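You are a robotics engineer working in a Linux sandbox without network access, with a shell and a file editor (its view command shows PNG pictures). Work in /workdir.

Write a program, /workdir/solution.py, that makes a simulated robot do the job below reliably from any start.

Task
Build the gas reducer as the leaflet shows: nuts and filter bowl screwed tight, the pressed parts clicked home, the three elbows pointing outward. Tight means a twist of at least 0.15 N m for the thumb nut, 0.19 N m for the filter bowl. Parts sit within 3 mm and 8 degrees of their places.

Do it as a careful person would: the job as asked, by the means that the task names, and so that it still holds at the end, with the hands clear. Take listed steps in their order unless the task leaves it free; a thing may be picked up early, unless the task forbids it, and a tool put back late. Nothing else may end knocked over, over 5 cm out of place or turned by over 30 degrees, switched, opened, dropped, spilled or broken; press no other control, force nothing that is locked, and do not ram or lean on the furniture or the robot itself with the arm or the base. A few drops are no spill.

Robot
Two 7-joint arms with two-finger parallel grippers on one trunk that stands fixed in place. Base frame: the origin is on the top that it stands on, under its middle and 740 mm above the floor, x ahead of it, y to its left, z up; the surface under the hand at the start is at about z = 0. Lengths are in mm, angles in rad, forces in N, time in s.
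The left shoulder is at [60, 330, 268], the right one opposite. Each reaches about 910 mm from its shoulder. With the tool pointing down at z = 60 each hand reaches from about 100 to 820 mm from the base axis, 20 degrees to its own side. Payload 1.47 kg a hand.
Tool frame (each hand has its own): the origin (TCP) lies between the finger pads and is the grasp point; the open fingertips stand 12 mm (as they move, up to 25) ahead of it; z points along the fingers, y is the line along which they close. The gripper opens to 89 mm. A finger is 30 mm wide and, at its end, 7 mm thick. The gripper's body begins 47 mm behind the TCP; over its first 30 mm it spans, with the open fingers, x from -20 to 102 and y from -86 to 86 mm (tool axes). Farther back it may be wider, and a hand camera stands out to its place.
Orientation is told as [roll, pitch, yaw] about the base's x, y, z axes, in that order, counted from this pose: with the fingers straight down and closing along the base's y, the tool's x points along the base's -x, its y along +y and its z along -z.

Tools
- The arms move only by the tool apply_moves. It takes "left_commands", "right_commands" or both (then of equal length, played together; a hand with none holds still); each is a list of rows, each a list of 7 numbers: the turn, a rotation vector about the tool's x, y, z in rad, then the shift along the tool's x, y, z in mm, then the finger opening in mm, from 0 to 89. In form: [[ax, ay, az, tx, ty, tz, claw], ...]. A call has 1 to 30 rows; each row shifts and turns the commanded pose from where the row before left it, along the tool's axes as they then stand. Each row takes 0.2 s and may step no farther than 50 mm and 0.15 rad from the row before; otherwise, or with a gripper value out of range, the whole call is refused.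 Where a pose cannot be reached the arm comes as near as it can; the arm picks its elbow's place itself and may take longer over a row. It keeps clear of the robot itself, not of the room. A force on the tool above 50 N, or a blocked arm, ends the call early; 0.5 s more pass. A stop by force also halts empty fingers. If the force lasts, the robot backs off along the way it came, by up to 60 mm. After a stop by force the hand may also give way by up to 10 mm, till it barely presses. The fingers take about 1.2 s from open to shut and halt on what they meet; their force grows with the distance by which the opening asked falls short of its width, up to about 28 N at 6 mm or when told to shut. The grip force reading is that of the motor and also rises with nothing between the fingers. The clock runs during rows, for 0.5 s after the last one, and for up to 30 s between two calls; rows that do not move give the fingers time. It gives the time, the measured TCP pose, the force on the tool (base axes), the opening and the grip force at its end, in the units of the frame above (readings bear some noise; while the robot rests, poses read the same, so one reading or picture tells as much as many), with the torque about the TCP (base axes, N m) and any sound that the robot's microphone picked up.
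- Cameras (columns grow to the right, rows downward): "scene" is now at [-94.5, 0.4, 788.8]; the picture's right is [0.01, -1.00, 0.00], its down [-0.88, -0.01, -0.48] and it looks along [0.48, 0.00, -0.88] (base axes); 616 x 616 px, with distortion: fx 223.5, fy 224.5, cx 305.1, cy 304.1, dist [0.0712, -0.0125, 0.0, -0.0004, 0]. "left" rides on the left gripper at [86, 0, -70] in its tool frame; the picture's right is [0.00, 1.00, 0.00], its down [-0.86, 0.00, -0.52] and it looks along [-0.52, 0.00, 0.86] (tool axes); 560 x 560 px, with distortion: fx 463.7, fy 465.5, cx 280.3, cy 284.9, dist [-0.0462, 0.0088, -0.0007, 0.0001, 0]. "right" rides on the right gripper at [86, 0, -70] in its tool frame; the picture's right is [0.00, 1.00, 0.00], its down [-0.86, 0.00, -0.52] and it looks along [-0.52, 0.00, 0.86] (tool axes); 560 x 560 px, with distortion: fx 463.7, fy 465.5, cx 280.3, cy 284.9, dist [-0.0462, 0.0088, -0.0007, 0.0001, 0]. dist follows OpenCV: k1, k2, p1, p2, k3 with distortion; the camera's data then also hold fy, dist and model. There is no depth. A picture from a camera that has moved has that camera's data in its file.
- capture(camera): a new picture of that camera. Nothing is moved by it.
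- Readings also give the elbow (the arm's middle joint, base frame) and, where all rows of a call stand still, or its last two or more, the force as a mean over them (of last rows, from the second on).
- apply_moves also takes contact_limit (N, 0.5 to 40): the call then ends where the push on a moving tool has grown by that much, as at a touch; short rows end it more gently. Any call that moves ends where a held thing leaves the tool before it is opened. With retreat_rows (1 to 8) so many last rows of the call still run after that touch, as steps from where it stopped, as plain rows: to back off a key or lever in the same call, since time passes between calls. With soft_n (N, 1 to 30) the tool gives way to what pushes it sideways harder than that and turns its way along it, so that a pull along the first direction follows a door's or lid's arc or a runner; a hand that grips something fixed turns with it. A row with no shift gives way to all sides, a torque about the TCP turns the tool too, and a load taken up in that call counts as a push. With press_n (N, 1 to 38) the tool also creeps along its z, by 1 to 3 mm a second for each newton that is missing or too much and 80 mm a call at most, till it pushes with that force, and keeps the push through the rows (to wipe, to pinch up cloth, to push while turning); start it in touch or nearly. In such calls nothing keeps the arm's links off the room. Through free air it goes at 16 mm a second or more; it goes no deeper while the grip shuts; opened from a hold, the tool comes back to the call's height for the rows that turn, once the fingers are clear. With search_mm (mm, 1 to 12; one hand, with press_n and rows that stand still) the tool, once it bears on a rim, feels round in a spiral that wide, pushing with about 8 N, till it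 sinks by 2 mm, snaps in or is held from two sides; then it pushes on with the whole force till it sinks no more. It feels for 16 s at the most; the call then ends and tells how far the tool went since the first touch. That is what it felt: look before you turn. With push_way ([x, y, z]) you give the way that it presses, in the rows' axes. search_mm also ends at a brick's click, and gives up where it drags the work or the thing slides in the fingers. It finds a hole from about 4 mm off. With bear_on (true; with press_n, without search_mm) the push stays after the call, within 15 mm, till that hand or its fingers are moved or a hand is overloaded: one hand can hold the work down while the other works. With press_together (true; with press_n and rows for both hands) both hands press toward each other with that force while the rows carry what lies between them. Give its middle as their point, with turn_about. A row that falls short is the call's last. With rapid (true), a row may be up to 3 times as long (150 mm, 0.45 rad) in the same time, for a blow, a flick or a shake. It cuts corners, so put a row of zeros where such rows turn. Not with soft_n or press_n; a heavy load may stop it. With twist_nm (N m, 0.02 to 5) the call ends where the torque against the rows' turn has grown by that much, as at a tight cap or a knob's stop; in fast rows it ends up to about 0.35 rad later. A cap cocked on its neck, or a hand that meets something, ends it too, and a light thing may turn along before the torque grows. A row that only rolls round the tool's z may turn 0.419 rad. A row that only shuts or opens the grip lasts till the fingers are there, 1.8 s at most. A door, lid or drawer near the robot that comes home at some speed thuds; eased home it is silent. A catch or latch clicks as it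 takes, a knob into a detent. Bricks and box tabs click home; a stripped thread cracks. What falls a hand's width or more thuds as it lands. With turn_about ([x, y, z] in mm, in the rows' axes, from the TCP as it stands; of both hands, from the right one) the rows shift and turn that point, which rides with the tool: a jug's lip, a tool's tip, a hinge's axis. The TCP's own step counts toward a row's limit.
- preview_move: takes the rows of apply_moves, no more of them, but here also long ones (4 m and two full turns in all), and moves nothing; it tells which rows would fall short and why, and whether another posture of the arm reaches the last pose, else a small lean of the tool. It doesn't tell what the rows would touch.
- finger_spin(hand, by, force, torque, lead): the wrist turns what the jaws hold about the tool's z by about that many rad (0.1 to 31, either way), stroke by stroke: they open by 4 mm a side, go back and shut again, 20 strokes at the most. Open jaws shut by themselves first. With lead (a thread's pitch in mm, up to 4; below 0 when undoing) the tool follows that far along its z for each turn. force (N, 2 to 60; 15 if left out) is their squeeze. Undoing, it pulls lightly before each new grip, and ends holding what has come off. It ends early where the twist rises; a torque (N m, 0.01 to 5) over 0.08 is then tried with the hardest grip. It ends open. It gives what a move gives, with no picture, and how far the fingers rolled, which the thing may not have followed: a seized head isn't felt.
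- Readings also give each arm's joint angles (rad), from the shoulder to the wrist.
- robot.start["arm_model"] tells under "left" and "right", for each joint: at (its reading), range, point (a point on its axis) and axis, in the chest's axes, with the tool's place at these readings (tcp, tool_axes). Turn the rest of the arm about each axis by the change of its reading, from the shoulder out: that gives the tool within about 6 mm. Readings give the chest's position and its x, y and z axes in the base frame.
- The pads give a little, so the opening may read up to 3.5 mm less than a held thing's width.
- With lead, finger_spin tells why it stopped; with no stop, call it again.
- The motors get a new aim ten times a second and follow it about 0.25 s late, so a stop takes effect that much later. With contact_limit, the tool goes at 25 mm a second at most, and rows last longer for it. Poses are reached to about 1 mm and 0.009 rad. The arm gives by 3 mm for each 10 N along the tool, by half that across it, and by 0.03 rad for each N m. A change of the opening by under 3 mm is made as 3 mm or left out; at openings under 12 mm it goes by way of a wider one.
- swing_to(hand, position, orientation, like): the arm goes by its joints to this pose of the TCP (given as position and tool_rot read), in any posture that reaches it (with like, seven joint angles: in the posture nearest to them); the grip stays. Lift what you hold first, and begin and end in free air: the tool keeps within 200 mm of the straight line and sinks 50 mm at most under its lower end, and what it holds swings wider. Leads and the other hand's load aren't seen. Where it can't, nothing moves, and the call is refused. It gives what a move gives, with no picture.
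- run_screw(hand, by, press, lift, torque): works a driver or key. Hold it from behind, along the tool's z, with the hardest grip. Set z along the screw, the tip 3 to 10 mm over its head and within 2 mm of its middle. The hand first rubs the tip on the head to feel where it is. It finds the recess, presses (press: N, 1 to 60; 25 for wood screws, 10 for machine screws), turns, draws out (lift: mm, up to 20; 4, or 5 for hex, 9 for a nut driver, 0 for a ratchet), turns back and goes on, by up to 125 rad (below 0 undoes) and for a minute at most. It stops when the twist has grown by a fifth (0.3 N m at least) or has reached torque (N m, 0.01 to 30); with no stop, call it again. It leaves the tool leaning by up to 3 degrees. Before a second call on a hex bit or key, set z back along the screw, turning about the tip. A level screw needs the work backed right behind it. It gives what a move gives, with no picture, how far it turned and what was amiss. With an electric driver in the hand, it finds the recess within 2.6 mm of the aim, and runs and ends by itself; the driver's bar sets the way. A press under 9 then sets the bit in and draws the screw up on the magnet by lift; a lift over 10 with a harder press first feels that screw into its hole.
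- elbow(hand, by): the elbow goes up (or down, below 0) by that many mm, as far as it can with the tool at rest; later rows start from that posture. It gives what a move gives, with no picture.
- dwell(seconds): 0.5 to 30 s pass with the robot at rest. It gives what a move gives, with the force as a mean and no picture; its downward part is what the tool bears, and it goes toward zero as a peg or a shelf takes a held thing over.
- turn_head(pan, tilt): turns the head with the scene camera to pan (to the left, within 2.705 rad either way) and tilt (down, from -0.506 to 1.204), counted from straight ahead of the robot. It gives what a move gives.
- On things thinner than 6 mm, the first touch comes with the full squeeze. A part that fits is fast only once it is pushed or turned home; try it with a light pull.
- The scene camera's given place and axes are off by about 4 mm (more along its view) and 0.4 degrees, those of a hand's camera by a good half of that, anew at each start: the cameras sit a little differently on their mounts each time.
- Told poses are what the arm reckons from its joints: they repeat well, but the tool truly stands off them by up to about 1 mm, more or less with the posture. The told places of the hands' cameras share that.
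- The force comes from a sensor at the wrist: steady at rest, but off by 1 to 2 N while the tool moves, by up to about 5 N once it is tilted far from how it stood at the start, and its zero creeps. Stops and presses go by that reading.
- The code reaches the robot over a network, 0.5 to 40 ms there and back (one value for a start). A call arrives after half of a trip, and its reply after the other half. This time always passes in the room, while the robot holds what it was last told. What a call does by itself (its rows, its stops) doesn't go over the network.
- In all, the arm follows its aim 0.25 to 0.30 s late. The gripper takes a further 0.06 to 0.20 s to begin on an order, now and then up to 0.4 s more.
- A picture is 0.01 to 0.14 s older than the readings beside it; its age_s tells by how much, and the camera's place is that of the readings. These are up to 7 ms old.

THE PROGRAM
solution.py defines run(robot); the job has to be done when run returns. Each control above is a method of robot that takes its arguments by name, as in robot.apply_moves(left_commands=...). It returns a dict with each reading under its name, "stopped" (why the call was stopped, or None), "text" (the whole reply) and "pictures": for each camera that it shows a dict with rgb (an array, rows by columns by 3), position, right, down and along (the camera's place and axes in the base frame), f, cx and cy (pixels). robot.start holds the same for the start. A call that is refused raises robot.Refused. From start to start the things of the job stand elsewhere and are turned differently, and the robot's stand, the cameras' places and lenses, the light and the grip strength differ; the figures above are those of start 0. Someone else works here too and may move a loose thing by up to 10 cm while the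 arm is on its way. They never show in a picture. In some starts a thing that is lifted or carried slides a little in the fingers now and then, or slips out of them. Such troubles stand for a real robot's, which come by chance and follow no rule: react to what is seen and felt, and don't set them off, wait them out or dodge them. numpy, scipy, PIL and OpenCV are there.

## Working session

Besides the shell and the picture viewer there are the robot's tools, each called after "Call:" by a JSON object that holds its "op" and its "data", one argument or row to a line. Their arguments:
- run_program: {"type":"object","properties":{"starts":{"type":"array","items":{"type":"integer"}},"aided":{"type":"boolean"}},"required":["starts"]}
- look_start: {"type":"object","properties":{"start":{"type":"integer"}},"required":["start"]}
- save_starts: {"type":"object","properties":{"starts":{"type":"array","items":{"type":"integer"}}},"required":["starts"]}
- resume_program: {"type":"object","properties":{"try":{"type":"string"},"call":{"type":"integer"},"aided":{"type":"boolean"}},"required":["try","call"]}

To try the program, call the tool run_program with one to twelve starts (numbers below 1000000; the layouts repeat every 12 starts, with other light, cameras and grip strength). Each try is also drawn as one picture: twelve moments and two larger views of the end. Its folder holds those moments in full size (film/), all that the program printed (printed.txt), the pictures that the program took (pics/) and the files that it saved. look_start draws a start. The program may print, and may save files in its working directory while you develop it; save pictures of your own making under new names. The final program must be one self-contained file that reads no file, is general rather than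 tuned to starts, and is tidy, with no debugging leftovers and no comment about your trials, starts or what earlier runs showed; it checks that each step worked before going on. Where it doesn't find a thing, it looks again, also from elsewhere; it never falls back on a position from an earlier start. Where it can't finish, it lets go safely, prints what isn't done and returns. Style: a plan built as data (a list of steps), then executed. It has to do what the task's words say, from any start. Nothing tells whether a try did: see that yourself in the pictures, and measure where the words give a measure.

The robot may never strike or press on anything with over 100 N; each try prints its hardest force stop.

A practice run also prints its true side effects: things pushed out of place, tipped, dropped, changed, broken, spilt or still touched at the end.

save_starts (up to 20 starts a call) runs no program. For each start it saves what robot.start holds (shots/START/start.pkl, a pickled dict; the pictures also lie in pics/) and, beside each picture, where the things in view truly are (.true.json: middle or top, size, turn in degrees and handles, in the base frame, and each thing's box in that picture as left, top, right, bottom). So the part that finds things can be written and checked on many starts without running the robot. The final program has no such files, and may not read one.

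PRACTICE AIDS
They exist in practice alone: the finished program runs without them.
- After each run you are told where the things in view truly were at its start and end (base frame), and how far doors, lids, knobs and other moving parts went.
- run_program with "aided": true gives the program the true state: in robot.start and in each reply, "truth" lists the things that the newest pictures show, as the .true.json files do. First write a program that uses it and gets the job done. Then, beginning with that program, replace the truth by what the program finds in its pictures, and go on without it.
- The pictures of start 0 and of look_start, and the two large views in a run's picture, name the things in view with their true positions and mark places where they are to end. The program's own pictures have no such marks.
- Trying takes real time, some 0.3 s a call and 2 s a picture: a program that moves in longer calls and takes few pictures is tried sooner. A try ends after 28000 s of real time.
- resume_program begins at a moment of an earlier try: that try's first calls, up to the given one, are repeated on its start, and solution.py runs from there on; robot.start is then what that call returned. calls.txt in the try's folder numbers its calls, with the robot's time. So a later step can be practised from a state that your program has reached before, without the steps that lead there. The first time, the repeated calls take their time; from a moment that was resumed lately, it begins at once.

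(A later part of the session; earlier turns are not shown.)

```bash
cd /workdir/dev && cat src/40_motion.py src/45_plan.py
```

```text
# ---------------------------------------------------------------- the hand and what it must not meet

TRAVEL_HEIGHT = 62.0  # over the tallest loose part, wherever it may have been put


class Trouble(Exception):
    """A step did not go as meant; it may be tried again."""


def tip_reach(opening):
    """How far the fingertips stand ahead of the TCP."""
    return float(np.sqrt(55.0 ** 2 - (opening / 2 - 9) ** 2) - 30.0)


@lru_cache(maxsize=64)
def hand_balls(opening):
    """Balls (x, y, z, radius) in the tool frame that outline the hand."""
    tip, half = tip_reach(opening), opening / 2
    balls = []
    for side in (-1, 1):
        balls += [(x, side * (half + 3.3), tip - back, 3.4)
                  for x in np.linspace(-11.8, 11.8, 7) for back in (3.2, 7, 12, 19, 27, 36)]
        balls += [(x, side * (half + 9), tip - back, 3.3) for x in (-5, 0, 5) for back in (14, 21, 29, 37)]
        balls += [(x, side * (half + 11), tip - 47, 7) for x in (-9, 0, 9)]
        balls += [(0, side * (half + out), tip - back, 9) for out, back in ((24, 61), (40, 71), (32, 86))]
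    balls += [(0, y, z, r) for z, r, wide in ((-70, 24, 29), (-95, 31, 22), (-125, 38, 10)) for y in (-wide, 0, wide)]
    balls += [(-44, y, z, 15) for y in (-7, 7) for z in (-92, -110)]
    balls += [(95, 0, -85, 20), (72, 0, -102, 12), (52, 0, -115, 12), (0, 0, -160, 41), (0, 0, -200, 44)]
    return np.array(balls, float)


def placed(balls, *poses):
    return np.vstack([np.c_[pose(balls[:, :3]), balls[:, 3]] for pose in poses])


def clearance(balls, things, enough=20.0):
    """The least gap between the balls and any of the (shape, pose) pairs, counted up to enough."""
    gap = enough
    for shape, pose in things:
        local = (balls[:, :3] - pose.p) @ pose.R
        near = (np.abs(local - shape.middle) - shape.half).max(1) < balls[:, 3] + gap
        if near.any():
            distances, _ = shape.tree.query(local[near], distance_upper_bound=balls[near, 3].max() + gap)
            gap = min(gap, float((distances - balls[near, 3]).min()))
    return gap


def lowest(balls):
    return float((balls[:, 2] - balls[:, 3]).min())


# ---------------------------------------------------------------- arms

def straight(a, b, step=45.0, angle=0.14):
    """Poses from a (left out) to b, each within one row of the one before."""
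    about = rotvec(a.R.T @ b.R)
    count = int(max(1, np.ceil(norm(b.p - a.p) / step), np.ceil(norm(about) / angle)))
    return [Pose(a.p + (b.p - a.p) * t, a.R @ turn(about * t)) for t in np.arange(1, count + 1) / count]


def through(poses, **limits):
    return [pose for a, b in zip(poses, poses[1:]) for pose in straight(a, b, **limits)]


class Chain:
    """The arm's kinematics. Like the arm itself, it follows a path with the least joint motion."""

    def __init__(self, model, chest):
        self.zero = np.array(model["at"], float)
        self.range = np.array(model["range"], float)
        self.points = chest(model["point"])
        self.axes = unit(np.array(model["axis"], float) @ chest.R.T)
        self.tool = chest @ Pose(model["tcp"], np.array(model["tool_axes"]).T)
        self.foot = self.points[0] * (1, 1, 0)

    def forward(self, q):
        R, t = np.eye(3), np.zeros(3)
        points, axes = np.empty((7, 3)), np.empty((7, 3))
        for i in range(7):
            points[i], axes[i] = R @ self.points[i] + t, R @ self.axes[i]
            R = R @ turn(self.axes[i] * (q[i] - self.zero[i]))
            t = points[i] - R @ self.points[i]
        return Pose(t, R) @ self.tool, points, axes

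    def solve(self, q, goal, tidy=0):
        """Joints near q that reach the goal; for the first tidy rounds the elbow is also drawn upright."""
        for i in range(tidy + 12):
            tool, points, axes = self.forward(q)
            error = np.r_[(goal.p - tool.p) / 1000, cv2.Rodrigues(goal.R @ tool.R.T)[0].ravel()]
            if i >= tidy and norm(error) < 3e-4:
                return q
            J = np.r_[np.cross(axes, tool.p - points).T / 1000, axes.T]
            wish = -0.3 * q * (0, 0, 1, 0, 0, 0, 0) * (i < tidy)
            step = wish + J.T @ np.linalg.solve(J @ J.T + 1e-5 * np.eye(6), error - J @ wish)
            q = q + step * min(1.0, 0.5 / max(norm(step), 1e-9))
        return None

    def slack(self, q):
        """How far the joints are from their limits, the arm from stretched, and the wrist from over the shoulder."""
        wrist = self.forward(q)[1][5] - self.foot
        return min(*(q - self.range[:, 0]), *(self.range[:, 1] - q), q[3] - 0.45, (norm(wrist[:2]) - 100) / 300)

    def follow(self, q, poses):
        """The joints along a path, or None where it runs into a limit."""
        track, least = [], min(0.04, self.slack(q) - 0.005)
        for pose in poses:
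            before, q = q, self.solve(q, pose)
            if q is None or np.abs(q - before).max() > 0.7 or self.slack(q) < least:
                return None
            track.append(q)
        return track

    def keeps_clear(self, track, things):
        balls = []
        for q in track:
            elbow, wrist, flange = self.forward(q)[1][[3, 5, 6]]
            balls += [(*point, 72) for point in np.linspace(elbow, wrist, 5)] + [(*flange, 55)]
        return lowest(np.array(balls)) > 15 and clearance(np.array(balls), things, 6) > 5

    def reaches(self, pose, things):
        """Whether the pose can be had with the elbow up."""
        out = pose((0, 0, -190)) - self.foot
        if not 150 < norm(out[:2]) < 730:
            return False
        q = vec(heading(out), 0.2, 0, 2.0, 0, 1.0, self.polar(pose)[5] - np.pi)
        q[[0, 6]] *= self.axes[0, 2], -self.axes[0, 2]
        q = self.solve(q, pose, tidy=8)
        return q is not None and self.slack(q) > 0.06 and self.keeps_clear([q], things)

    def polar(self, pose):
        """Radius, bearing and height about the arm's foot; then the tool's lean and roll from that bearing."""
        out = pose.p - self.foot
        bearing = heading(out)
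        R = turn(-EZ * bearing) @ pose.R
        lean = swing(-EZ, R[:, 2])
        roll = Pose(R=lean.T @ R).yaw % (2 * np.pi)
        return vec(norm(out[:2]), bearing, out[2], *rotvec(lean)[:2], roll)

    def from_polar(self, values):
        radius, bearing, height, lean_x, lean_y, roll = values
        B = turn(EZ * bearing)
        return Pose(self.foot + B @ vec(radius, 0, height), B @ turn((lean_x, lean_y, 0)) @ attitude(roll))

    def crowding(self, poses):
        """By how much the hand comes nearer to the other arm or to the head's pole than the robot likes."""
        palms = np.array([pose((15, 0, -90))[:2] for pose in poses])
        posts = ((self.foot[:2] * (1, -1), 215), (np.zeros(2), 150))
        return np.array([max(0.0, room - np.linalg.norm(palms - post, axis=1).min()) for post, room in posts])

    def arcs(self, start, goal, laps):
        """Ways round the arm's foot from start to goal, the low and short ones first."""
        a, b = self.polar(start), self.polar(goal)
        b[5] += 2 * np.pi * laps
        courses = [[a, b]]
        for rise in (0, 50, 110, 200):
            over_a, over_b = a.copy(), b.copy()
            over_a[2] = over_b[2] = max(a[2], b[2]) + rise
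            ring = [np.r_[340, over_a[1:]], np.r_[340, over_b[1:]]]
            courses += [[a, over_a, over_b, b], [a, *ring, b], [a, over_a, *ring, over_b, b]]
        for stations in courses:
            poses = [start]
            for u, v in zip(stations, stations[1:]):
                d = v - u
                length = norm((d[0], d[1] * max(u[0], v[0]), d[2]))
                count = int(np.ceil(max(length / 44, norm((d[3], d[4], d[5] + d[1])) / 0.125) - 0.01))
                poses += [self.from_polar(u + d * (i + 1) / count) for i in range(count)]
            yield through(poses) or [goal]


class Arm:
    def __init__(self, robot, side):
        self.robot, self.side = robot, side
        start = robot.start
        chest = Pose(start["chest position"], np.array(start["chest axes"]).T)
        self.chain = Chain(start["arm_model"][side], chest)
        self.sign = float(np.sign(self.chain.foot[1]))
        self.mount = Mount()
        self.load = None  # the part in the fingers, with its pose in the tool frame
        self.clicks = 0
        self.note(start)
        self.claw = min(89.0, self.width)

    def note(self, reply):
        def read(name):
            return np.array(reply[f"{self.side}_{name}"], float)
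        self.pose = Pose(read("position"), Rotation.from_euler("xyz", read("tool_rot")).as_matrix() @ DOWN)
        self.q, self.force, self.width = read("joint angles"), read("wrist_force"), float(read("grip_width"))
        self.aim = self.pose  # the commanded pose, from which rows count
        self.clicks += any(sound in reply["text"].partition("heard:")[2].partition("\n")[0] for sound in ("snap", "click"))
        if "left the tool" in (reply.get("stopped") or ""):
            self.load = None
        return reply

    def rows(self, poses):
        steps = [a.inv @ b for a, b in zip([self.aim] + poses, poses)]
        return [[*map(float, rotvec(step.R)), *map(float, step.p), float(self.claw)] for step in steps]

    def send(self, rows, **options):
        for i in range(0, len(rows), 30):
            aim, batch = self.aim, rows[i:i + 30]
            for row in batch:
                aim = aim @ Pose(row[3:6], turn(row[:3]))
            reply = self.note(self.robot.apply_moves(**{f"{self.side}_commands": batch}, **options))
            if reply["stopped"] or "out of reach" in reply["text"]:
                break
            if np.any([row[:6] for row in batch[-2:]]):
                self.aim = aim
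        return reply

    def still(self, count):
        return [[0.0] * 6 + [float(self.claw)]] * count

    def line(self, goal, step=45.0, rest=0, **options):
        return self.send(self.rows(straight(self.aim, goal, step)) + self.still(rest), **options)

    def rise(self, by, rest=0):
        return self.line(self.aim.raised(by), step=15, rest=rest)

    def feel(self, goal):
        """Creeps toward the goal and tells whether a touch stopped it."""
        return bool(self.line(goal, step=1.2, contact_limit=3)["stopped"])

    def push(self, force):
        """Presses down. The arm gives outward under load, so the push is aimed a little toward its foot."""
        way = unit(0.3 * unit((self.chain.foot - self.pose.p) * (1, 1, 0)) - EZ)
        return self.send(self.still(8), press_n=force, push_way=(way @ self.pose.R).tolist())

    def grip(self, opening):
        self.claw = float(np.clip(opening, 0, 89))
        return self.send(self.still(3))

    def look(self):
        picture = self.robot.capture(camera=self.side)["pictures"][self.side]
        return View(picture, self.mount, self.pose, self.width)

    def links(self, with_hand=True):
        """The arm as a row of (shape, pose) pairs."""
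        joints = np.vstack([self.chain.forward(self.q)[1][[1, 2, 3, 5, 6]], self.pose((0, 0, -60))])
        joints = joints if with_hand else joints[:3]
        return [(ARM_LINK, Pose(point)) for point in np.r_[joints, spread(joints[:-1], joints[1:], 60)[0]]]

    def outline(self):
        balls = np.vstack([hand_balls(opening) for opening in {round(self.width), round(max(self.width, self.claw))}])
        return np.r_[balls, placed(self.load.kind.shape.balls, self.load.pose)] if self.load else balls

    def permits(self, *legs):
        """Asks the robot whether it would keep clear of itself on these legs of a path."""
        legs = [leg for leg in legs if leg]
        stride = sum(map(len, legs)) // (30 - len(legs)) + 1
        poses = [pose for leg in legs for pose in leg[::-stride][::-1]]
        try:
            reply = self.robot.preview_move(**{f"{self.side}_commands": self.rows(poses)})
        except self.robot.Refused:
            return False
        return "fall short" not in reply["text"]

    def routes(self, goal, things, then=(), start=None, outline=None):
        """Clear ways to the goal, each with its straight sequel through the poses in then and the last joints."""
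        pose, q = start or (self.aim, self.q)
        outline = self.outline() if outline is None else outline
        ends = placed(outline, pose, goal)
        room, height = clearance(ends, things, 16) - 1.5, min(lowest(ends) - 2, TRAVEL_HEIGHT)
        onward, crowding = through([goal, *then]), self.chain.crowding([pose, goal]) + 4
        roll = self.chain.polar(goal)[5] - self.chain.polar(pose)[5]
        for laps in (0, -np.sign(roll)):
            for path in self.chain.arcs(pose, goal, laps):
                if (self.chain.crowding(path) > crowding).any():
                    continue
                swept = placed(outline, *through([pose] + path, step=14))
                if lowest(swept) < height or clearance(swept, things, room + 0.1) < room:
                    continue
                track = self.chain.follow(q, path + onward)
                if track and self.chain.keeps_clear(track[::-2], things):
                    yield path, onward, track[-1]
                elif laps:
                    break

    def route(self, goal, things, then=(), tries=12):
        ways = itertools.islice(self.routes(goal, things, then), tries)
        return next((path for path, onward, _ in ways if self.permits(path, onward)), None)

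    def travel(self, path, rest=2):
        reply = self.send(self.rows(path) + self.still(rest))
        if reply["stopped"]:
            raise Trouble(f"the {self.side} arm was stopped: {reply['stopped']}")
        if norm(self.pose.p - path[-1].p) > 12 or norm(rotvec(self.pose.R.T @ path[-1].R)) > 0.08:
            raise Trouble(f"the {self.side} arm fell short")

    def tidy_elbow(self):
        """Brings the elbow back upright where it has drifted."""
        like = self.chain.solve(self.q, self.pose, tidy=40)
        if like is None or self.chain.slack(like) < 0.05 or np.abs(like - self.q).max() < 0.3:
            return
        angles = Rotation.from_matrix(self.pose.R @ DOWN).as_euler("xyz")
        try:
            self.note(self.robot.swing_to(hand=self.side, position=self.pose.p.tolist(),
                                          orientation=angles.tolist(), like=like.tolist()))
        except self.robot.Refused:
            pass


# ---------------------------------------------------------------- the plan

@dataclass(eq=False)
class Step:
    """A part, its place on the body and what is done to it once it is set in. Heights are those of its underside."""
    kind: Kind
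    place: tuple
    mouth: float  # where it first meets its guide on the way down
    seat: float  # where it is home
    proud: float = 0.0  # how far above its seat it stands when it is only set in
    snug: bool = False  # whether it has to be pushed even so far
    then: tuple = ()
    yaw: float = 0.0
    pitch: float = 0.0
    torque: float = 0.0

    def at(self, height, yaw=0.0):
        return flat_pose(*self.place, height, self.yaw + yaw)


ATTEMPTS = 5  # at each step
TORQUE_MARGIN = 1.5
UPRIGHT_ONLY = (PIN, COVER, NUT, CAP)  # set in with the fingers straight down
IN_PORT = dict(mouth=PORT_TOP, seat=PORT_TOP - 9, proud=1.5)

PLAN = [
    Step(BUNG, INLET_PORT, mouth=PORT_TOP, seat=PORT_TOP - 9, proud=3.5, snug=True, then=("press",)),
    Step(SENSOR, SENSOR_PORT, **IN_PORT, then=("press",)),
    Step(PIN, VALVE_SEAT, mouth=35.7, seat=30.1),
    Step(LEVER, FORKS, mouth=52.2, seat=45.4, yaw=np.pi / 2),
    Step(DIAPHRAGM, (0, 0), mouth=RIM_TOP, seat=53.75),
    Step(SPRING, (0, 0), mouth=75.75, seat=57.75),
    Step(SPRING_SEAT, (0, 0), mouth=87.45, seat=82.45),
    Step(COVER, (0, 0), mouth=72.0, seat=59.2),
    *(Step(NUT, stud, mouth=72.0, seat=65.5, proud=5.8, then=("screw",), pitch=1.0, torque=0.15) for stud in STUDS),
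    Step(CAP, (0, 0), mouth=112.2, seat=103.7, proud=1.7, then=("press",)),
    Step(ELEMENT, FILTER_POST, mouth=75.5, seat=37.8),
    Step(MAGNET, FILTER_POST, mouth=75.5, seat=63.8),
    Step(BOWL, FILTER_POST, mouth=37.8, seat=32.0, proud=3.7, then=("screw",), pitch=1.5, torque=0.19),
    Step(GAS_ELBOW, GAS_PORT, **IN_PORT, then=("point", "press"), yaw=np.pi),
    *(Step(WATER_ELBOW, port, **IN_PORT, then=("point", "press"), yaw=-np.pi / 2) for port in WATER_PORTS),
]
```

```bash
cd /workdir/dev && cat src/50_bench.py src/60_job.py
```

```text
# ---------------------------------------------------------------- looking round

class Bench:
    """Both arms, and what their cameras have found on the table."""

    def __init__(self, robot):
        self.robot = robot
        self.arms = [Arm(robot, side) for side in ("left", "right")]
        self.busy = list(self.arms)
        self.trunk = [(HEAD_POLE, Pose())] + [(ARM_FOOT, Pose(arm.chain.foot)) for arm in self.arms]
        self.outline = None
        self.fixtures = {}
        self.loose = []
        self.built = {}  # step: the pose of its part on the body

    @property
    def body(self):
        return self.fixtures[BODY]

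    def assembly(self, without=None):
        return [(step.kind.shape, self.body @ pose) for step, pose in self.built.items() if step is not without]

    def things(self, without=None):
        return [*self.trunk, *self.fixtures.items(), *self.assembly(without),
                *(part.thing for part in self.loose if part is not without)]

    def withdraw(self, arm):
        """Lifts the hand, and what it holds, till there is room round it."""
        outline, things = arm.outline(), self.things()
        for rise in range(0, 121, 10):
            balls = placed(outline, arm.aim.raised(rise))
            if lowest(balls) > TRAVEL_HEIGHT - 3 and clearance(balls, things) > 8:
                break
        if rise:
            arm.rise(rise, rest=2)

    def park(self, arm):
        self.withdraw(arm)
        for radius, bearing, height in ((430, 0.75, 330), (380, 0.6, 300), (480, 1.0, 280)):
            path = arm.route(arm.chain.from_polar((radius, bearing * arm.sign, height, 0, 0, np.pi)), self.things())
            if path:
                arm.travel(path, rest=0)
                if abs(arm.q[2]) > 0.8:
                    arm.tidy_elbow()
                self.busy = [other for other in self.busy if other is not arm]
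                return
            outward = unit((arm.aim.p - arm.chain.foot) * (1, 1, 0))
            arm.line(arm.aim.raised(60).shifted(outward * np.clip(450 - arm.chain.polar(arm.aim)[0], -40, 40)),
                     contact_limit=8)
            if arm.pose.p[2] > 200:
                arm.tidy_elbow()
        raise Trouble(f"the {arm.side} arm finds no way to its side")

    def use(self, arm):
        for other in self.busy:
            if other is not arm:
                self.park(other)
        self.busy = [arm]

    def go(self, arm, goal, then=()):
        self.use(arm)
        path = arm.route(goal, self.things(), then, tries=2)
        if path:
            arm.travel(path)
        return bool(path)

    def effort(self, arm, pose):
        """A rough price for bringing this arm to the pose."""
        radius = norm((pose((0, 0, -190)) - arm.chain.foot)[:2])
        roll = arm.chain.polar(pose)[5] - np.pi
        return (max(0, 290 - radius, radius - 540) / 100) ** 2 + (roll / 2.4) ** 4 + sum(arm.chain.crowding([pose])) / 15

    def watch(self, point, distance, tilts=(0.0, 0.3, -0.3), along=None, arms=None, without=None):
        """A picture of the point from the handiest viewpoint, if possible looking along the given heading."""
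        things = self.things(without)
        options = []
        for arm, yaw, (rank, tilt) in itertools.product(arms or self.arms, yaws(16), enumerate(tilts)):
            goal = viewpoint(point, distance, yaw, tilt)
            price = self.effort(arm, goal) + rank + (arm not in self.busy) * 0.8 + abs(wrap(yaw - arm.pose.yaw)) / 6
            if along:
                price += 3 * min(abs(wrap(yaw - wanted)) for wanted in along)
            options.append((price, arm, goal))
        for _, arm, goal in sorted(options, key=first):
            balls = placed(hand_balls(89), goal)
            if lowest(balls) < TRAVEL_HEIGHT or clearance(balls, things) < 12 or not arm.chain.reaches(goal, things):
                continue
            if any(shape.hides(pose.inv(goal(LENS_PLACE)), pose.inv([point]))[0] for shape, pose in things):
                continue
            arm.claw = 89.0
            if self.go(arm, goal):
                return arm.look()
        return None

    def links(self, view):
        return [link for arm in self.arms for link in arm.links(with_hand=arm.mount is not view.mount)]

    def find_fixtures(self):
        """Finds the table, the body, the leaflet and the parts plate with the head's camera."""
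        for arm in self.busy:
            self.park(arm)
        for pan in (None, 0.0, 0.5, -0.5):
            if pan is not None:
                self.robot.turn_head(pan=pan, tilt=1.0)
            view = View(self.robot.capture(camera="scene")["pictures"]["scene"], Mount())
            self.outline, self.fixtures = table_outline(view), {}
            for shape, rows in ((BODY, (220, 420)), (LEAFLET, (480, 660)), (BLOCK, (220, 420))):
                if self.outline is not None:
                    scan = Scan(view, self.outline, self.things() + self.links(view))
                    found = scan.locate(shape, [vec(x, y, shape.half[2]) for x in rows for y in range(-500, 501, 200)])
                    dbg('fixture', found.pose.p, round(found.pose.yaw, 2), round(found.score, 2))
                    if found.score > 0.45:
                        self.fixtures[shape] = found.pose
            if len(self.fixtures) == 3:
                return
        if BODY not in self.fixtures or LEAFLET not in self.fixtures:
            raise Trouble("the reducer's body and its leaflet are not both in sight")

    def calibrate(self, arm):
        """Learns how the hand's camera sits from pictures of the body, and with that the body's place."""
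        ahead = heading(self.body.p - arm.chain.foot) + np.pi
        views = [self.watch(self.body((0, 0, RIM_TOP)), distance, tilts, [ahead + roll], [arm])
                 for distance, roll, tilts in ((200, 1.6, (0, 0.2)), (300, 0, (LENS_TILT, 0.3, 0)),
                                               (200, -1.6, (-0.2, 0, 0.2)))]
        views = sorted(filter(None, views), key=lambda view: view.pose.p[2])
        if len(views) < 2:
            raise Trouble(f"the {arm.side} camera cannot be brought over the body")
        turns = [turn(EZ * yaw) @ self.body.R for yaw in np.linspace(-0.1, 0.1, 9)]
        scan = Scan(views[-1], self.outline, self.trunk)
        pose = max(scan.placings(BODY, turns, self.body(BODY.middle), 40), key=first)[1]
        pose = fit(BODY, pose, views[-1:], (10, 10, 0, 0, 0, 0.05), (10, 6, 3)).pose
        for reaches in ((12, 8, 5, 3, 2, 2), (24, 18, 12, 8, 5, 3, 2, 2)):
            arm.mount.error = Pose()
            found = fit(BODY, pose, views, (5, 5, 0.4, 0, 0, 0.03), reaches, mount=arm.mount)
            dbg('calibrate', arm.side, found.pose.p, round(found.score, 2), arm.mount.error.p)
            if found.score > 0.55:
                shift = (found.pose.p - self.body.p) * (1, 1, 0)
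                self.fixtures = {shape: pose.shifted(shift) for shape, pose in self.fixtures.items()}
                self.fixtures[BODY] = found.pose
                return
        raise Trouble(f"the body does not show clearly to the {arm.side} camera")

    def scan(self, view):
        if BLOCK in self.fixtures and view.sees(self.fixtures[BLOCK](BLOCK.corners)).mean() > 0.6:
            found = fit(BLOCK, self.fixtures[BLOCK], [view], (5, 5, 0, 0, 0, 0.03), (12, 6, 3))
            if found.score > 0.5:
                self.fixtures[BLOCK] = found.pose
        screens = [*self.trunk, *self.links(view), (LEAFLET, self.fixtures[LEAFLET])]
        stands = [(shape, pose) for shape, pose in self.fixtures.items() if shape is not LEAFLET]
        return Scan(view, self.outline, screens, stands + self.assembly())

    def take_in(self, view):
        """Brings the list of loose parts up to date with a picture, and returns the parts wholly shown in it."""
        scan = self.scan(view)
        fresh = [part for part in scan.parts(KINDS) if not self.behind_leaflet(part.middle[None])[0]]
        whole = [part for part in fresh if part.whole]
        self.loose = whole + [part for part in self.loose if not any(map(part.overlaps, whole))
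                              and not scan.shows(part.pose(part.kind.shape.balls[:, :3])).all()]
        self.loose += [part for part in fresh if not any(map(part.overlaps, self.loose))]
        dbg('seen', *(f'{p.kind.name}{p.middle[:2].round()}{p.pose.axis[2]:.0f}{"" if p.whole else "?"}' for p in fresh))
        return [part for part in fresh if part in self.loose]

    def behind_leaflet(self, points):
        x, y, _ = self.fixtures[LEAFLET].inv(points).T
        return (x > 0) & (np.abs(y) < 225)

    def survey(self, near, reach, enough):
        """Looks the table over from above, from near a point outward, until enough() or all of it is seen."""
        corner, a, _, b = self.outline
        u, v = (np.linspace(0.03, 0.97, int(norm(side - corner) / 20)) for side in (a, b))
        cells = (corner + u[:, None, None] * (a - corner) + v[:, None] * (b - corner)).reshape(-1, 2)
        cells = np.c_[cells, np.full(len(cells), 15.0)]
        ranges = np.array([np.linalg.norm(cells - pose.p, axis=1) for _, pose in self.trunk])
        cells = cells[(ranges.min(0) > 95) & (ranges[1:].min(0) < 760) & (cells[:, 0] > 0) & ~self.behind_leaflet(cells)
                      & (np.linalg.norm(cells - self.body.p, axis=1) > 90)]
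        nearness, unseen = 1 / (1 + (np.linalg.norm(cells - near, axis=1) / reach) ** 4), np.ones(len(cells))
        close = np.linalg.norm(cells[::3, None, :2] - cells[:, :2], axis=2) < 190
        for _ in range(18):
            if enough() or (close @ unseen).max() < 8:
                return
            weights = nearness * unseen ** 2
            handy = 1 + 2.0 * (cells[::3, 1] * self.busy[0].sign > -60 if self.busy else 0)
            around = close[np.argmax(close @ weights * handy)]
            target = cells[np.linalg.norm(cells - np.average(cells[around], 0, weights[around]), axis=1).argmin()]
            view = self.watch(target, 400, (LENS_TILT, 0.3, 0.0))
            unseen[around] *= 0.4
            if view:
                self.take_in(view)
                unseen[self.scan(view).shows(cells, margin=22)] = 0

    def inspect(self, part):
        """Looks at a part closely; returns the picture and what shows in it."""
        lengthwise = [heading(part.pose.axis), heading(-part.pose.axis)] if abs(part.pose.axis[2]) < 0.5 else None
        for distance in (205, 270):
            view = self.watch(part.middle, distance, along=None if part.kind.folds else lengthwise, without=part)
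            if view:
                self.loose = [other for other in self.loose if other is not part]
                return view, self.take_in(view)
        return None, []

    def find(self, kind, near):
        """A loose part of this kind, freshly seen from close by."""
        tried = []

        def suspects():
            parts = [part for part in self.loose if part.odds.get(kind, 0) > 0.6
                     and sum(norm(part.middle - spot) < 15 for spot in tried) < 1 + (part.kind is kind)]
            return sorted(parts, key=lambda part: (-part.odds[kind], not part.whole, norm(part.middle - near)))

        for _ in range(8):
            self.survey(near, 130, suspects)
            if not suspects():
                break
            suspect = suspects()[0]
            near = suspect.middle
            tried.append(near)
            view, parts = self.inspect(suspect)
            for part in parts:
                if part.kind is kind and norm(part.middle - near) < 25:
                    part.view = view
                    return part
        raise Trouble(f"no {kind.name} is to be seen")


# ---------------------------------------------------------------- handling parts

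TILTS = (0.0, 0.3, -0.3, 0.45, -0.45, 0.6, -0.6, 0.8, 0.95, 1.08)
SLACKS = (9.0, 5.5, 3.2)  # by how much the fingers open to let go, as the room allows


@dataclass
class Grasp:
    tool: Pose
    pinch: Pinch
    tilt: float
    aside: float
    opening: float = 0.0

    @property
    def hover(self):
        tips = lowest(placed(hand_balls(round(self.opening)), self.tool))
        return self.tool.raised(max(45.0, TRAVEL_HEIGHT + 3 - tips))

    @property
    def lifted(self):
        return self.tool.raised(TRAVEL_HEIGHT + 3)


def grasp_at(pose, pinch, yaw, tilt, aside):
    """The grasp whose pads reach down past the pinch's middle with their end or, if tilted, with a corner."""
    middle = pose(pinch.middle)
    depth = min(pinch.depth * (1 if abs(pose.axis[2]) > 0.9 else 1.2), middle[2] - 1.6)
    from_side = min(15.0, depth / 2 / max(abs(np.sin(tilt)), 1e-6))
    from_end = (depth - from_side * abs(np.sin(tilt))) / np.cos(tilt)
    R = attitude(yaw, tilt)
    on_pad = vec((from_side - 15) * np.sign(tilt) + aside, 0, tip_reach(pinch.width) - from_end)
    return Grasp(Pose(middle - R @ on_pad, R), pinch, tilt, aside)


def grasps(pinches, pose, tilts):
    for pinch in pinches:
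        if pinch.way is None and abs(pose.axis[2]) > 0.95:
            ways = yaws(24)
        else:
            way = unit(pose.R @ pinch.way if pinch.way else np.cross(pose.axis, EZ))
            ways = yaws(2) + heading(way) - np.pi / 2 if abs(way[2]) < 0.45 else ()
        for yaw, tilt, aside in itertools.product(ways, tilts, {pinch.aside, -pinch.aside}):
            if not (tilt and aside):
                yield grasp_at(pose, pinch, yaw, tilt, aside)


def squared(held, pinch):
    """The part's pose in the hand once the pads have closed on it."""
    way = held.R @ pinch.way if pinch.way else EY - held.axis * held.axis[1]
    middle = held(pinch.middle)
    return held.turned(rotvec(swing(way, EY * np.sign(way[1]))), middle).shifted(-EY * middle[1])


def room_to_open(tool, width, slack, things):
    """The gap round a hand that lets go here; the palm is to keep farther off than the fingers."""
    balls = placed(np.r_[hand_balls(round(width)), hand_balls(round(width + slack))], tool)
    fingers, palm = balls[balls[:, 3] < 8], balls[balls[:, 3] > 8]
    return min(clearance(fingers, things, 5), lowest(fingers) + 1, clearance(palm, things, 10) - 5, lowest(palm) - 5)


@dataclass
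class Move:
    arm: Arm
    grasp: Grasp
    goal: Pose  # of the part
    rise: float  # from how far above the goal it comes straight down
    path: list = None


class Hands(Bench):
    """Picking parts up, carrying them and putting them down."""

    def options(self, part, goals, rise, tilts, things):
        """Moves of the part to one of the (price, pose) goals with room and reach at both ends, the handiest first."""
        kind, ends, options = part.kind, {}, []
        for grasp in grasps(kind.pinches, part.pose, tilts):
            width = grasp.pinch.width
            for grasp.opening in (width + 14, width + 8):
                balls = placed(hand_balls(round(grasp.opening)), *(grasp.tool.raised(up) for up in (0, 12, 30, 60)))
                room = clearance(balls, things, 7)
                if room > 4:
                    break
            if room < 1.5 or lowest(balls[balls[:, 3] > 8]) < 6 or clearance(balls, [part.thing], 1) < 0.5:
                continue
            in_part = squared(grasp.tool.inv @ part.pose, grasp.pinch).inv
            price = 4 / room + (grasp.opening < width + 10) * 0.5 + kind.pinches.index(grasp.pinch)
            prices = [price + self.effort(arm, grasp.tool) + (arm not in self.busy) * 0.6 for arm in self.arms]
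            for price, goal in goals:
                tool = goal @ in_part
                lean = angle_between(tool.axis, -EZ)
                if lean > 1.0:
                    continue
                key = (*tool.p.round(), *tool.R[:, 1:].ravel().round(2), width)
                if key not in ends:
                    ends[key] = room_to_open(tool, width, SLACKS[-1], things), [self.effort(a, tool) for a in self.arms]
                room, efforts = ends[key]
                if room > 0.3:
                    price += 8 / (room + 0.5) + 4 * (grasp.tilt ** 2 + 1.5 * lean ** 2) + 1.5 * (lean > 0.1)
                    price += norm(rotvec(tool.R @ grasp.tool.R.T)) / 5
                    options += [(price + a + b, Move(arm, grasp, goal, rise), tool, key)
                                for arm, a, b in zip(self.arms, prices, efforts)]
        known = {}
        for _, move, tool, key in sorted(options, key=first):
            grasp, chain = move.grasp, move.arm.chain
            for name, poses in ((id(grasp), (grasp.tool, grasp.lifted)), (key, (tool, tool.raised(rise)))):
                if (chain, name) not in known:
                    known[chain, name] = all(chain.reaches(pose, things) for pose in poses)
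                if not known[chain, name]:
                    break
            else:
                yield move, tool

    def choose(self, part, goals, rise, tilts=TILTS):
        """The handiest move whose whole path is open."""
        things, failed = self.things(without=part), []
        for move, tool in self.options(part, goals, rise, tilts, things):
            arm, grasp = move.arm, move.grasp
            if len(failed) > 30:
                break
            if sum(other is arm and norm(rotvec(R.T @ grasp.tool.R)) < 0.28 for other, R in failed) >= 3:
                continue
            failed.append((arm, grasp.tool.R))
            loaded = np.r_[hand_balls(round(grasp.pinch.width)), placed(part.kind.shape.balls, tool.inv @ move.goal)]
            there = next(arm.routes(grasp.hover, self.things(), (grasp.tool, grasp.lifted)), None)
            back = there and next(arm.routes(tool.raised(rise), things, [tool], (grasp.lifted, there[2]), loaded), None)
            if back:
                self.use(arm)
                if arm.permits(there[0], [grasp.tool]) and arm.permits(there[0], [grasp.lifted], *back[:2]):
                    move.path = there[0]
                    dbg('move', arm.side, 'yaw', round(grasp.tool.yaw, 2), 'tilt', grasp.tilt, 'open', grasp.opening, 'to', move.goal.p.round(), 'yaw', round(tool.yaw, 2), 'tries', len(failed))
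                    return move
        dbg('no move', len(failed))
        return None

    def still_there(self, part, pose, view, reaches):
        """The part's pose as this picture has it, provided that nobody has moved it."""
        seen = refit(part.kind, pose, [view], reaches, self.things(without=part))
        worth, shown = self.scan(view).worth(part.kind.shape, seen.pose)
        dbg('there', seen.pose.p - pose.p, round(seen.score, 2), round(worth / max(shown, 1), 2))
        if seen.score < (0.3 if worth > 0.25 * shown else 0.55) or norm(seen.pose.p - pose.p) > 5:
            raise Trouble(f"the {part.kind.name} is no longer where it was")
        return seen.pose

    def pick(self, part, move):
        arm, grasp, kind, others = move.arm, move.grasp, part.kind, self.things(without=part)
        arm.claw = grasp.opening
        arm.travel(move.path, rest=3)
        above = arm.look()
        rocking = 0.003 if abs(part.pose.axis[2]) > 0.999 else 0.08
        pose = self.still_there(part, part.pose, above, (12, 8, 5, 3, 2))
        pose = refit(kind, pose, [above, part.view], (5, 3, 2), others, rocking).pose
        pose = refit(kind, pose, [above], (3, 2), others).pose
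        tool = min((other.tool for other in grasps([grasp.pinch], pose, [grasp.tilt]) if other.aside == grasp.aside),
                   key=lambda tool: norm(tool.R - grasp.tool.R), default=grasp.tool)
        arm.line(Pose((*tool.p[:2], arm.aim.p[2] - 10), tool.R))
        if arm.line(tool, rest=3, contact_limit=6)["stopped"] and arm.pose.p[2] > tool.p[2] + 1.5:
            raise Trouble(f"the fingers met something over the {kind.name}")
        between = arm.look()
        self.still_there(part, pose, between, (8, 5, 3, 2))
        freedom = (3, 3, 0.5 + 10 * rocking, rocking, rocking, 0.05 if kind.folds or rocking > 0.01 else 0)
        pose = fit(kind.shape, pose, [above, between], freedom, (5, 3, 2, 2), others).pose
        dbg('between', pose(kind.shape.middle), 'up', pose.R[2], 'off', arm.pose.p - tool.p)
        held = squared(arm.pose.inv @ pose, grasp.pinch)
        arm.grip(grasp.pinch.width - 8)
        dbg('width', round(arm.width - grasp.pinch.width, 1))
        if abs(arm.width - grasp.pinch.width) > 3.2:
            arm.grip(grasp.opening)
            raise Trouble(f"the fingers did not close on the {kind.name} as they should")
        self.loose.remove(part)
        arm.load = Part(kind, held)
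        self.carry(arm, straight(arm.aim, arm.aim.raised(TRAVEL_HEIGHT + 3), step=20), rest=0)

    def carry(self, arm, path, rest=3):
        name, width = arm.load.kind.name, arm.width
        try:
            arm.travel(path, rest)
        except Trouble:
            if arm.load:
                raise
        if not arm.load or arm.width < width - 4:
            arm.load = None
            raise Trouble(f"the {name} slipped out of the fingers")

    def bring(self, arm, goal, rise):
        """Carries the held part to rise above the goal and sees how it sits in the fingers there."""
        tool = goal @ arm.load.pose.inv
        path = arm.route(tool.raised(rise), self.things(), [tool])
        if not path:
            raise Trouble(f"there is no way for the {arm.load.kind.name} to its place")
        self.carry(arm, path)
        return self.check_hold(arm)

    def check_hold(self, arm):
        """Corrects the held part's pose a little, or a lot where the picture shows that it has slid."""
        view, load = arm.look(), arm.load
        shape, pose = load.kind.shape, arm.pose @ load.pose
        middle, pivot = pose(shape.middle), arm.pose.R[:, 1]
        sight = unit(middle - view.pose.p)
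        across = unit(np.cross(pivot, sight))
        axes = np.c_[across, np.cross(sight, across), sight]
        firm = fit(shape, pose, [view], (0.6, 1, 0.05, 0.004, 0.015, 0.004), (5, 3, 2), axes=axes)
        guesses = itertools.product((0, 4, 8), (0, -0.2, 0.2)) if firm.score < 0.6 else [(0, 0)]
        slid = max((fit(shape, pose.turned(pivot * angle, middle).raised(-drop), [view], (3, 1, 3, 0.02, 0.1, 0.02),
                        (10, 6, 4, 3, 2), axes=axes) for drop, angle in guesses), key=lambda found: found.score)
        for f in firm, slid: dbg('hold', (f.pose(shape.middle) - pose(shape.middle)) @ axes, rotvec(f.pose.R @ pose.R.T) @ axes * 57.3, round(f.score, 2))
        moved = norm((slid.pose(shape.middle) - middle) @ axes[:, :2]) > 1.5 or angle_between(slid.pose.axis, pose.axis) > 0.08
        load.pose = arm.pose.inv @ (slid if moved and slid.score > firm.score else firm).pose
        return view

    def let_go(self, arm):
        """Opens the fingers and lifts them off; returns where the part was left."""
        part, things = Part(arm.load.kind, arm.pose @ arm.load.pose), self.things()
        slack = next((s for s in SLACKS if room_to_open(arm.pose, arm.width, s, things) > 2), SLACKS[-1])
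        arm.grip(arm.width + slack)
        arm.load = None
        rows = arm.rows([arm.aim.raised(up) for up in (5, 12, 24, 38, 52)]) + arm.still(1)
        arm.claw = min(89.0, arm.claw + 20)
        arm.send(rows + arm.still(3))
        return part

    def free_spots(self, part):
        """Places on the table with room round them, the roomiest in both arms' reach first."""
        things, spots = self.things(without=part), []
        for x, y in itertools.product(range(165, 481, 35), range(-450, 451, 35)):
            spot = vec(x, y + self.body.p[1], 0)
            room = clearance(np.array([(*spot[:2], 8, 0)]), things, 130)
            reach = [norm(spot - arm.chain.foot) for arm in self.arms]
            if room > part.kind.shape.radius + 22 and cv2.pointPolygonTest(self.outline, tuple(spot[:2]), True) > 90:
                spots.append((min(abs(r - 450) for r in reach) / 3 + max(0, max(reach) - 680) / 3 - room, spot))
        chosen = []
        for _, spot in sorted(spots, key=first):
            if all(norm(spot - other) > 90 for other in chosen):
                chosen.append(spot)
        return chosen[:6]

    def set_down(self, arm, goal):
        self.bring(arm, goal, TRAVEL_HEIGHT + 3)
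        tool = goal @ arm.load.pose.inv
        arm.line(Pose((*tool.p[:2], arm.aim.p[2]), tool.R))
        if arm.line(tool.raised(4), contact_limit=5)["stopped"]:
            raise Trouble("something is in the way on the table")
        arm.feel(tool.raised(-5))
        if arm.load:
            part = self.let_go(arm)
            self.loose.append(Part(part.kind, part.pose, {part.kind: 1.0}))

    def put_aside(self, arm):
        """Lays what the hand holds on the table, the way up that comes easiest."""
        load, things, options = arm.load, self.things(), []
        for rank, spot in enumerate(self.free_spots(load)):
            for rest, spin, yaw in itertools.product(load.kind.rests, yaws(load.kind.folds or 24), yaws(8)):
                goal = load.kind.shape.resting(turn(EZ * yaw) @ rest @ turn(EZ * spin), spot)
                tool = goal @ load.pose.inv
                lean = angle_between(tool.axis, -EZ)
                if lean < 1.2 and abs(tool.R[2, 1]) < 0.14 and (not spin or abs(rest[2, 2]) < 0.99):
                    options.append((self.effort(arm, tool) + lean + rank / 2 + 2 * (not load.kind.usual(rest)), goal, tool))
        for _, goal, tool in sorted(options, key=first)[:60]:
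            if (room_to_open(tool, arm.width, SLACKS[-1], things) > 0 and arm.chain.reaches(tool, things)
                    and arm.route(tool.raised(TRAVEL_HEIGHT + 3), things, [tool], tries=2)):
                return self.set_down(arm, goal)
        raise Trouble(f"there is no place to put the {load.kind.name} down")

    def restage(self, part, aims):
        """Puts the part where, and as, it can be taken to its aims(pose); failing that, at least more upright."""
        kind, things = part.kind, self.things(without=part)
        now = min(kind.rests, key=lambda rest: norm(rest[2] - part.pose.R[2]) if kind.folds == 1
                  else abs(rest[2, 2] - part.pose.axis[2]))
        if kind.folds != 1 and abs(now[2, 2]) < 0.99:
            now = now @ turn(EZ * (heading(now[2]) - heading(part.pose.R[2])))
        better = [rest for rest in kind.rests
                  if rest[2, 2] > now[2, 2] + 0.2 and (kind.usual(rest) or abs(rest[2, 2]) < 0.1)][:3]
        for final, rests in ((True, [now] + better), (False, better)):
            for spot, rest in itertools.product(self.free_spots(part), rests):
                count = 1 if abs(rest[2, 2]) > 0.95 and not kind.folds else 8
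                goals = [kind.shape.resting(turn(EZ * yaw) @ rest, spot) for yaw in yaws(count)]
                if final:
                    goals = [goal for goal in goals if any(self.options(Part(kind, goal), *aims(goal), things))]
                if count == 1:
                    goals = [goal.turned(EZ * yaw, spot) for goal in goals for yaw in yaws(12)]
                move = goals and self.choose(part, [(0, goal) for goal in goals], TRAVEL_HEIGHT + 3)
                if move:
                    self.pick(part, move)
                    return self.set_down(move.arm, move.goal)
        raise Trouble(f"the {kind.name} cannot be gripped where it lies")
```

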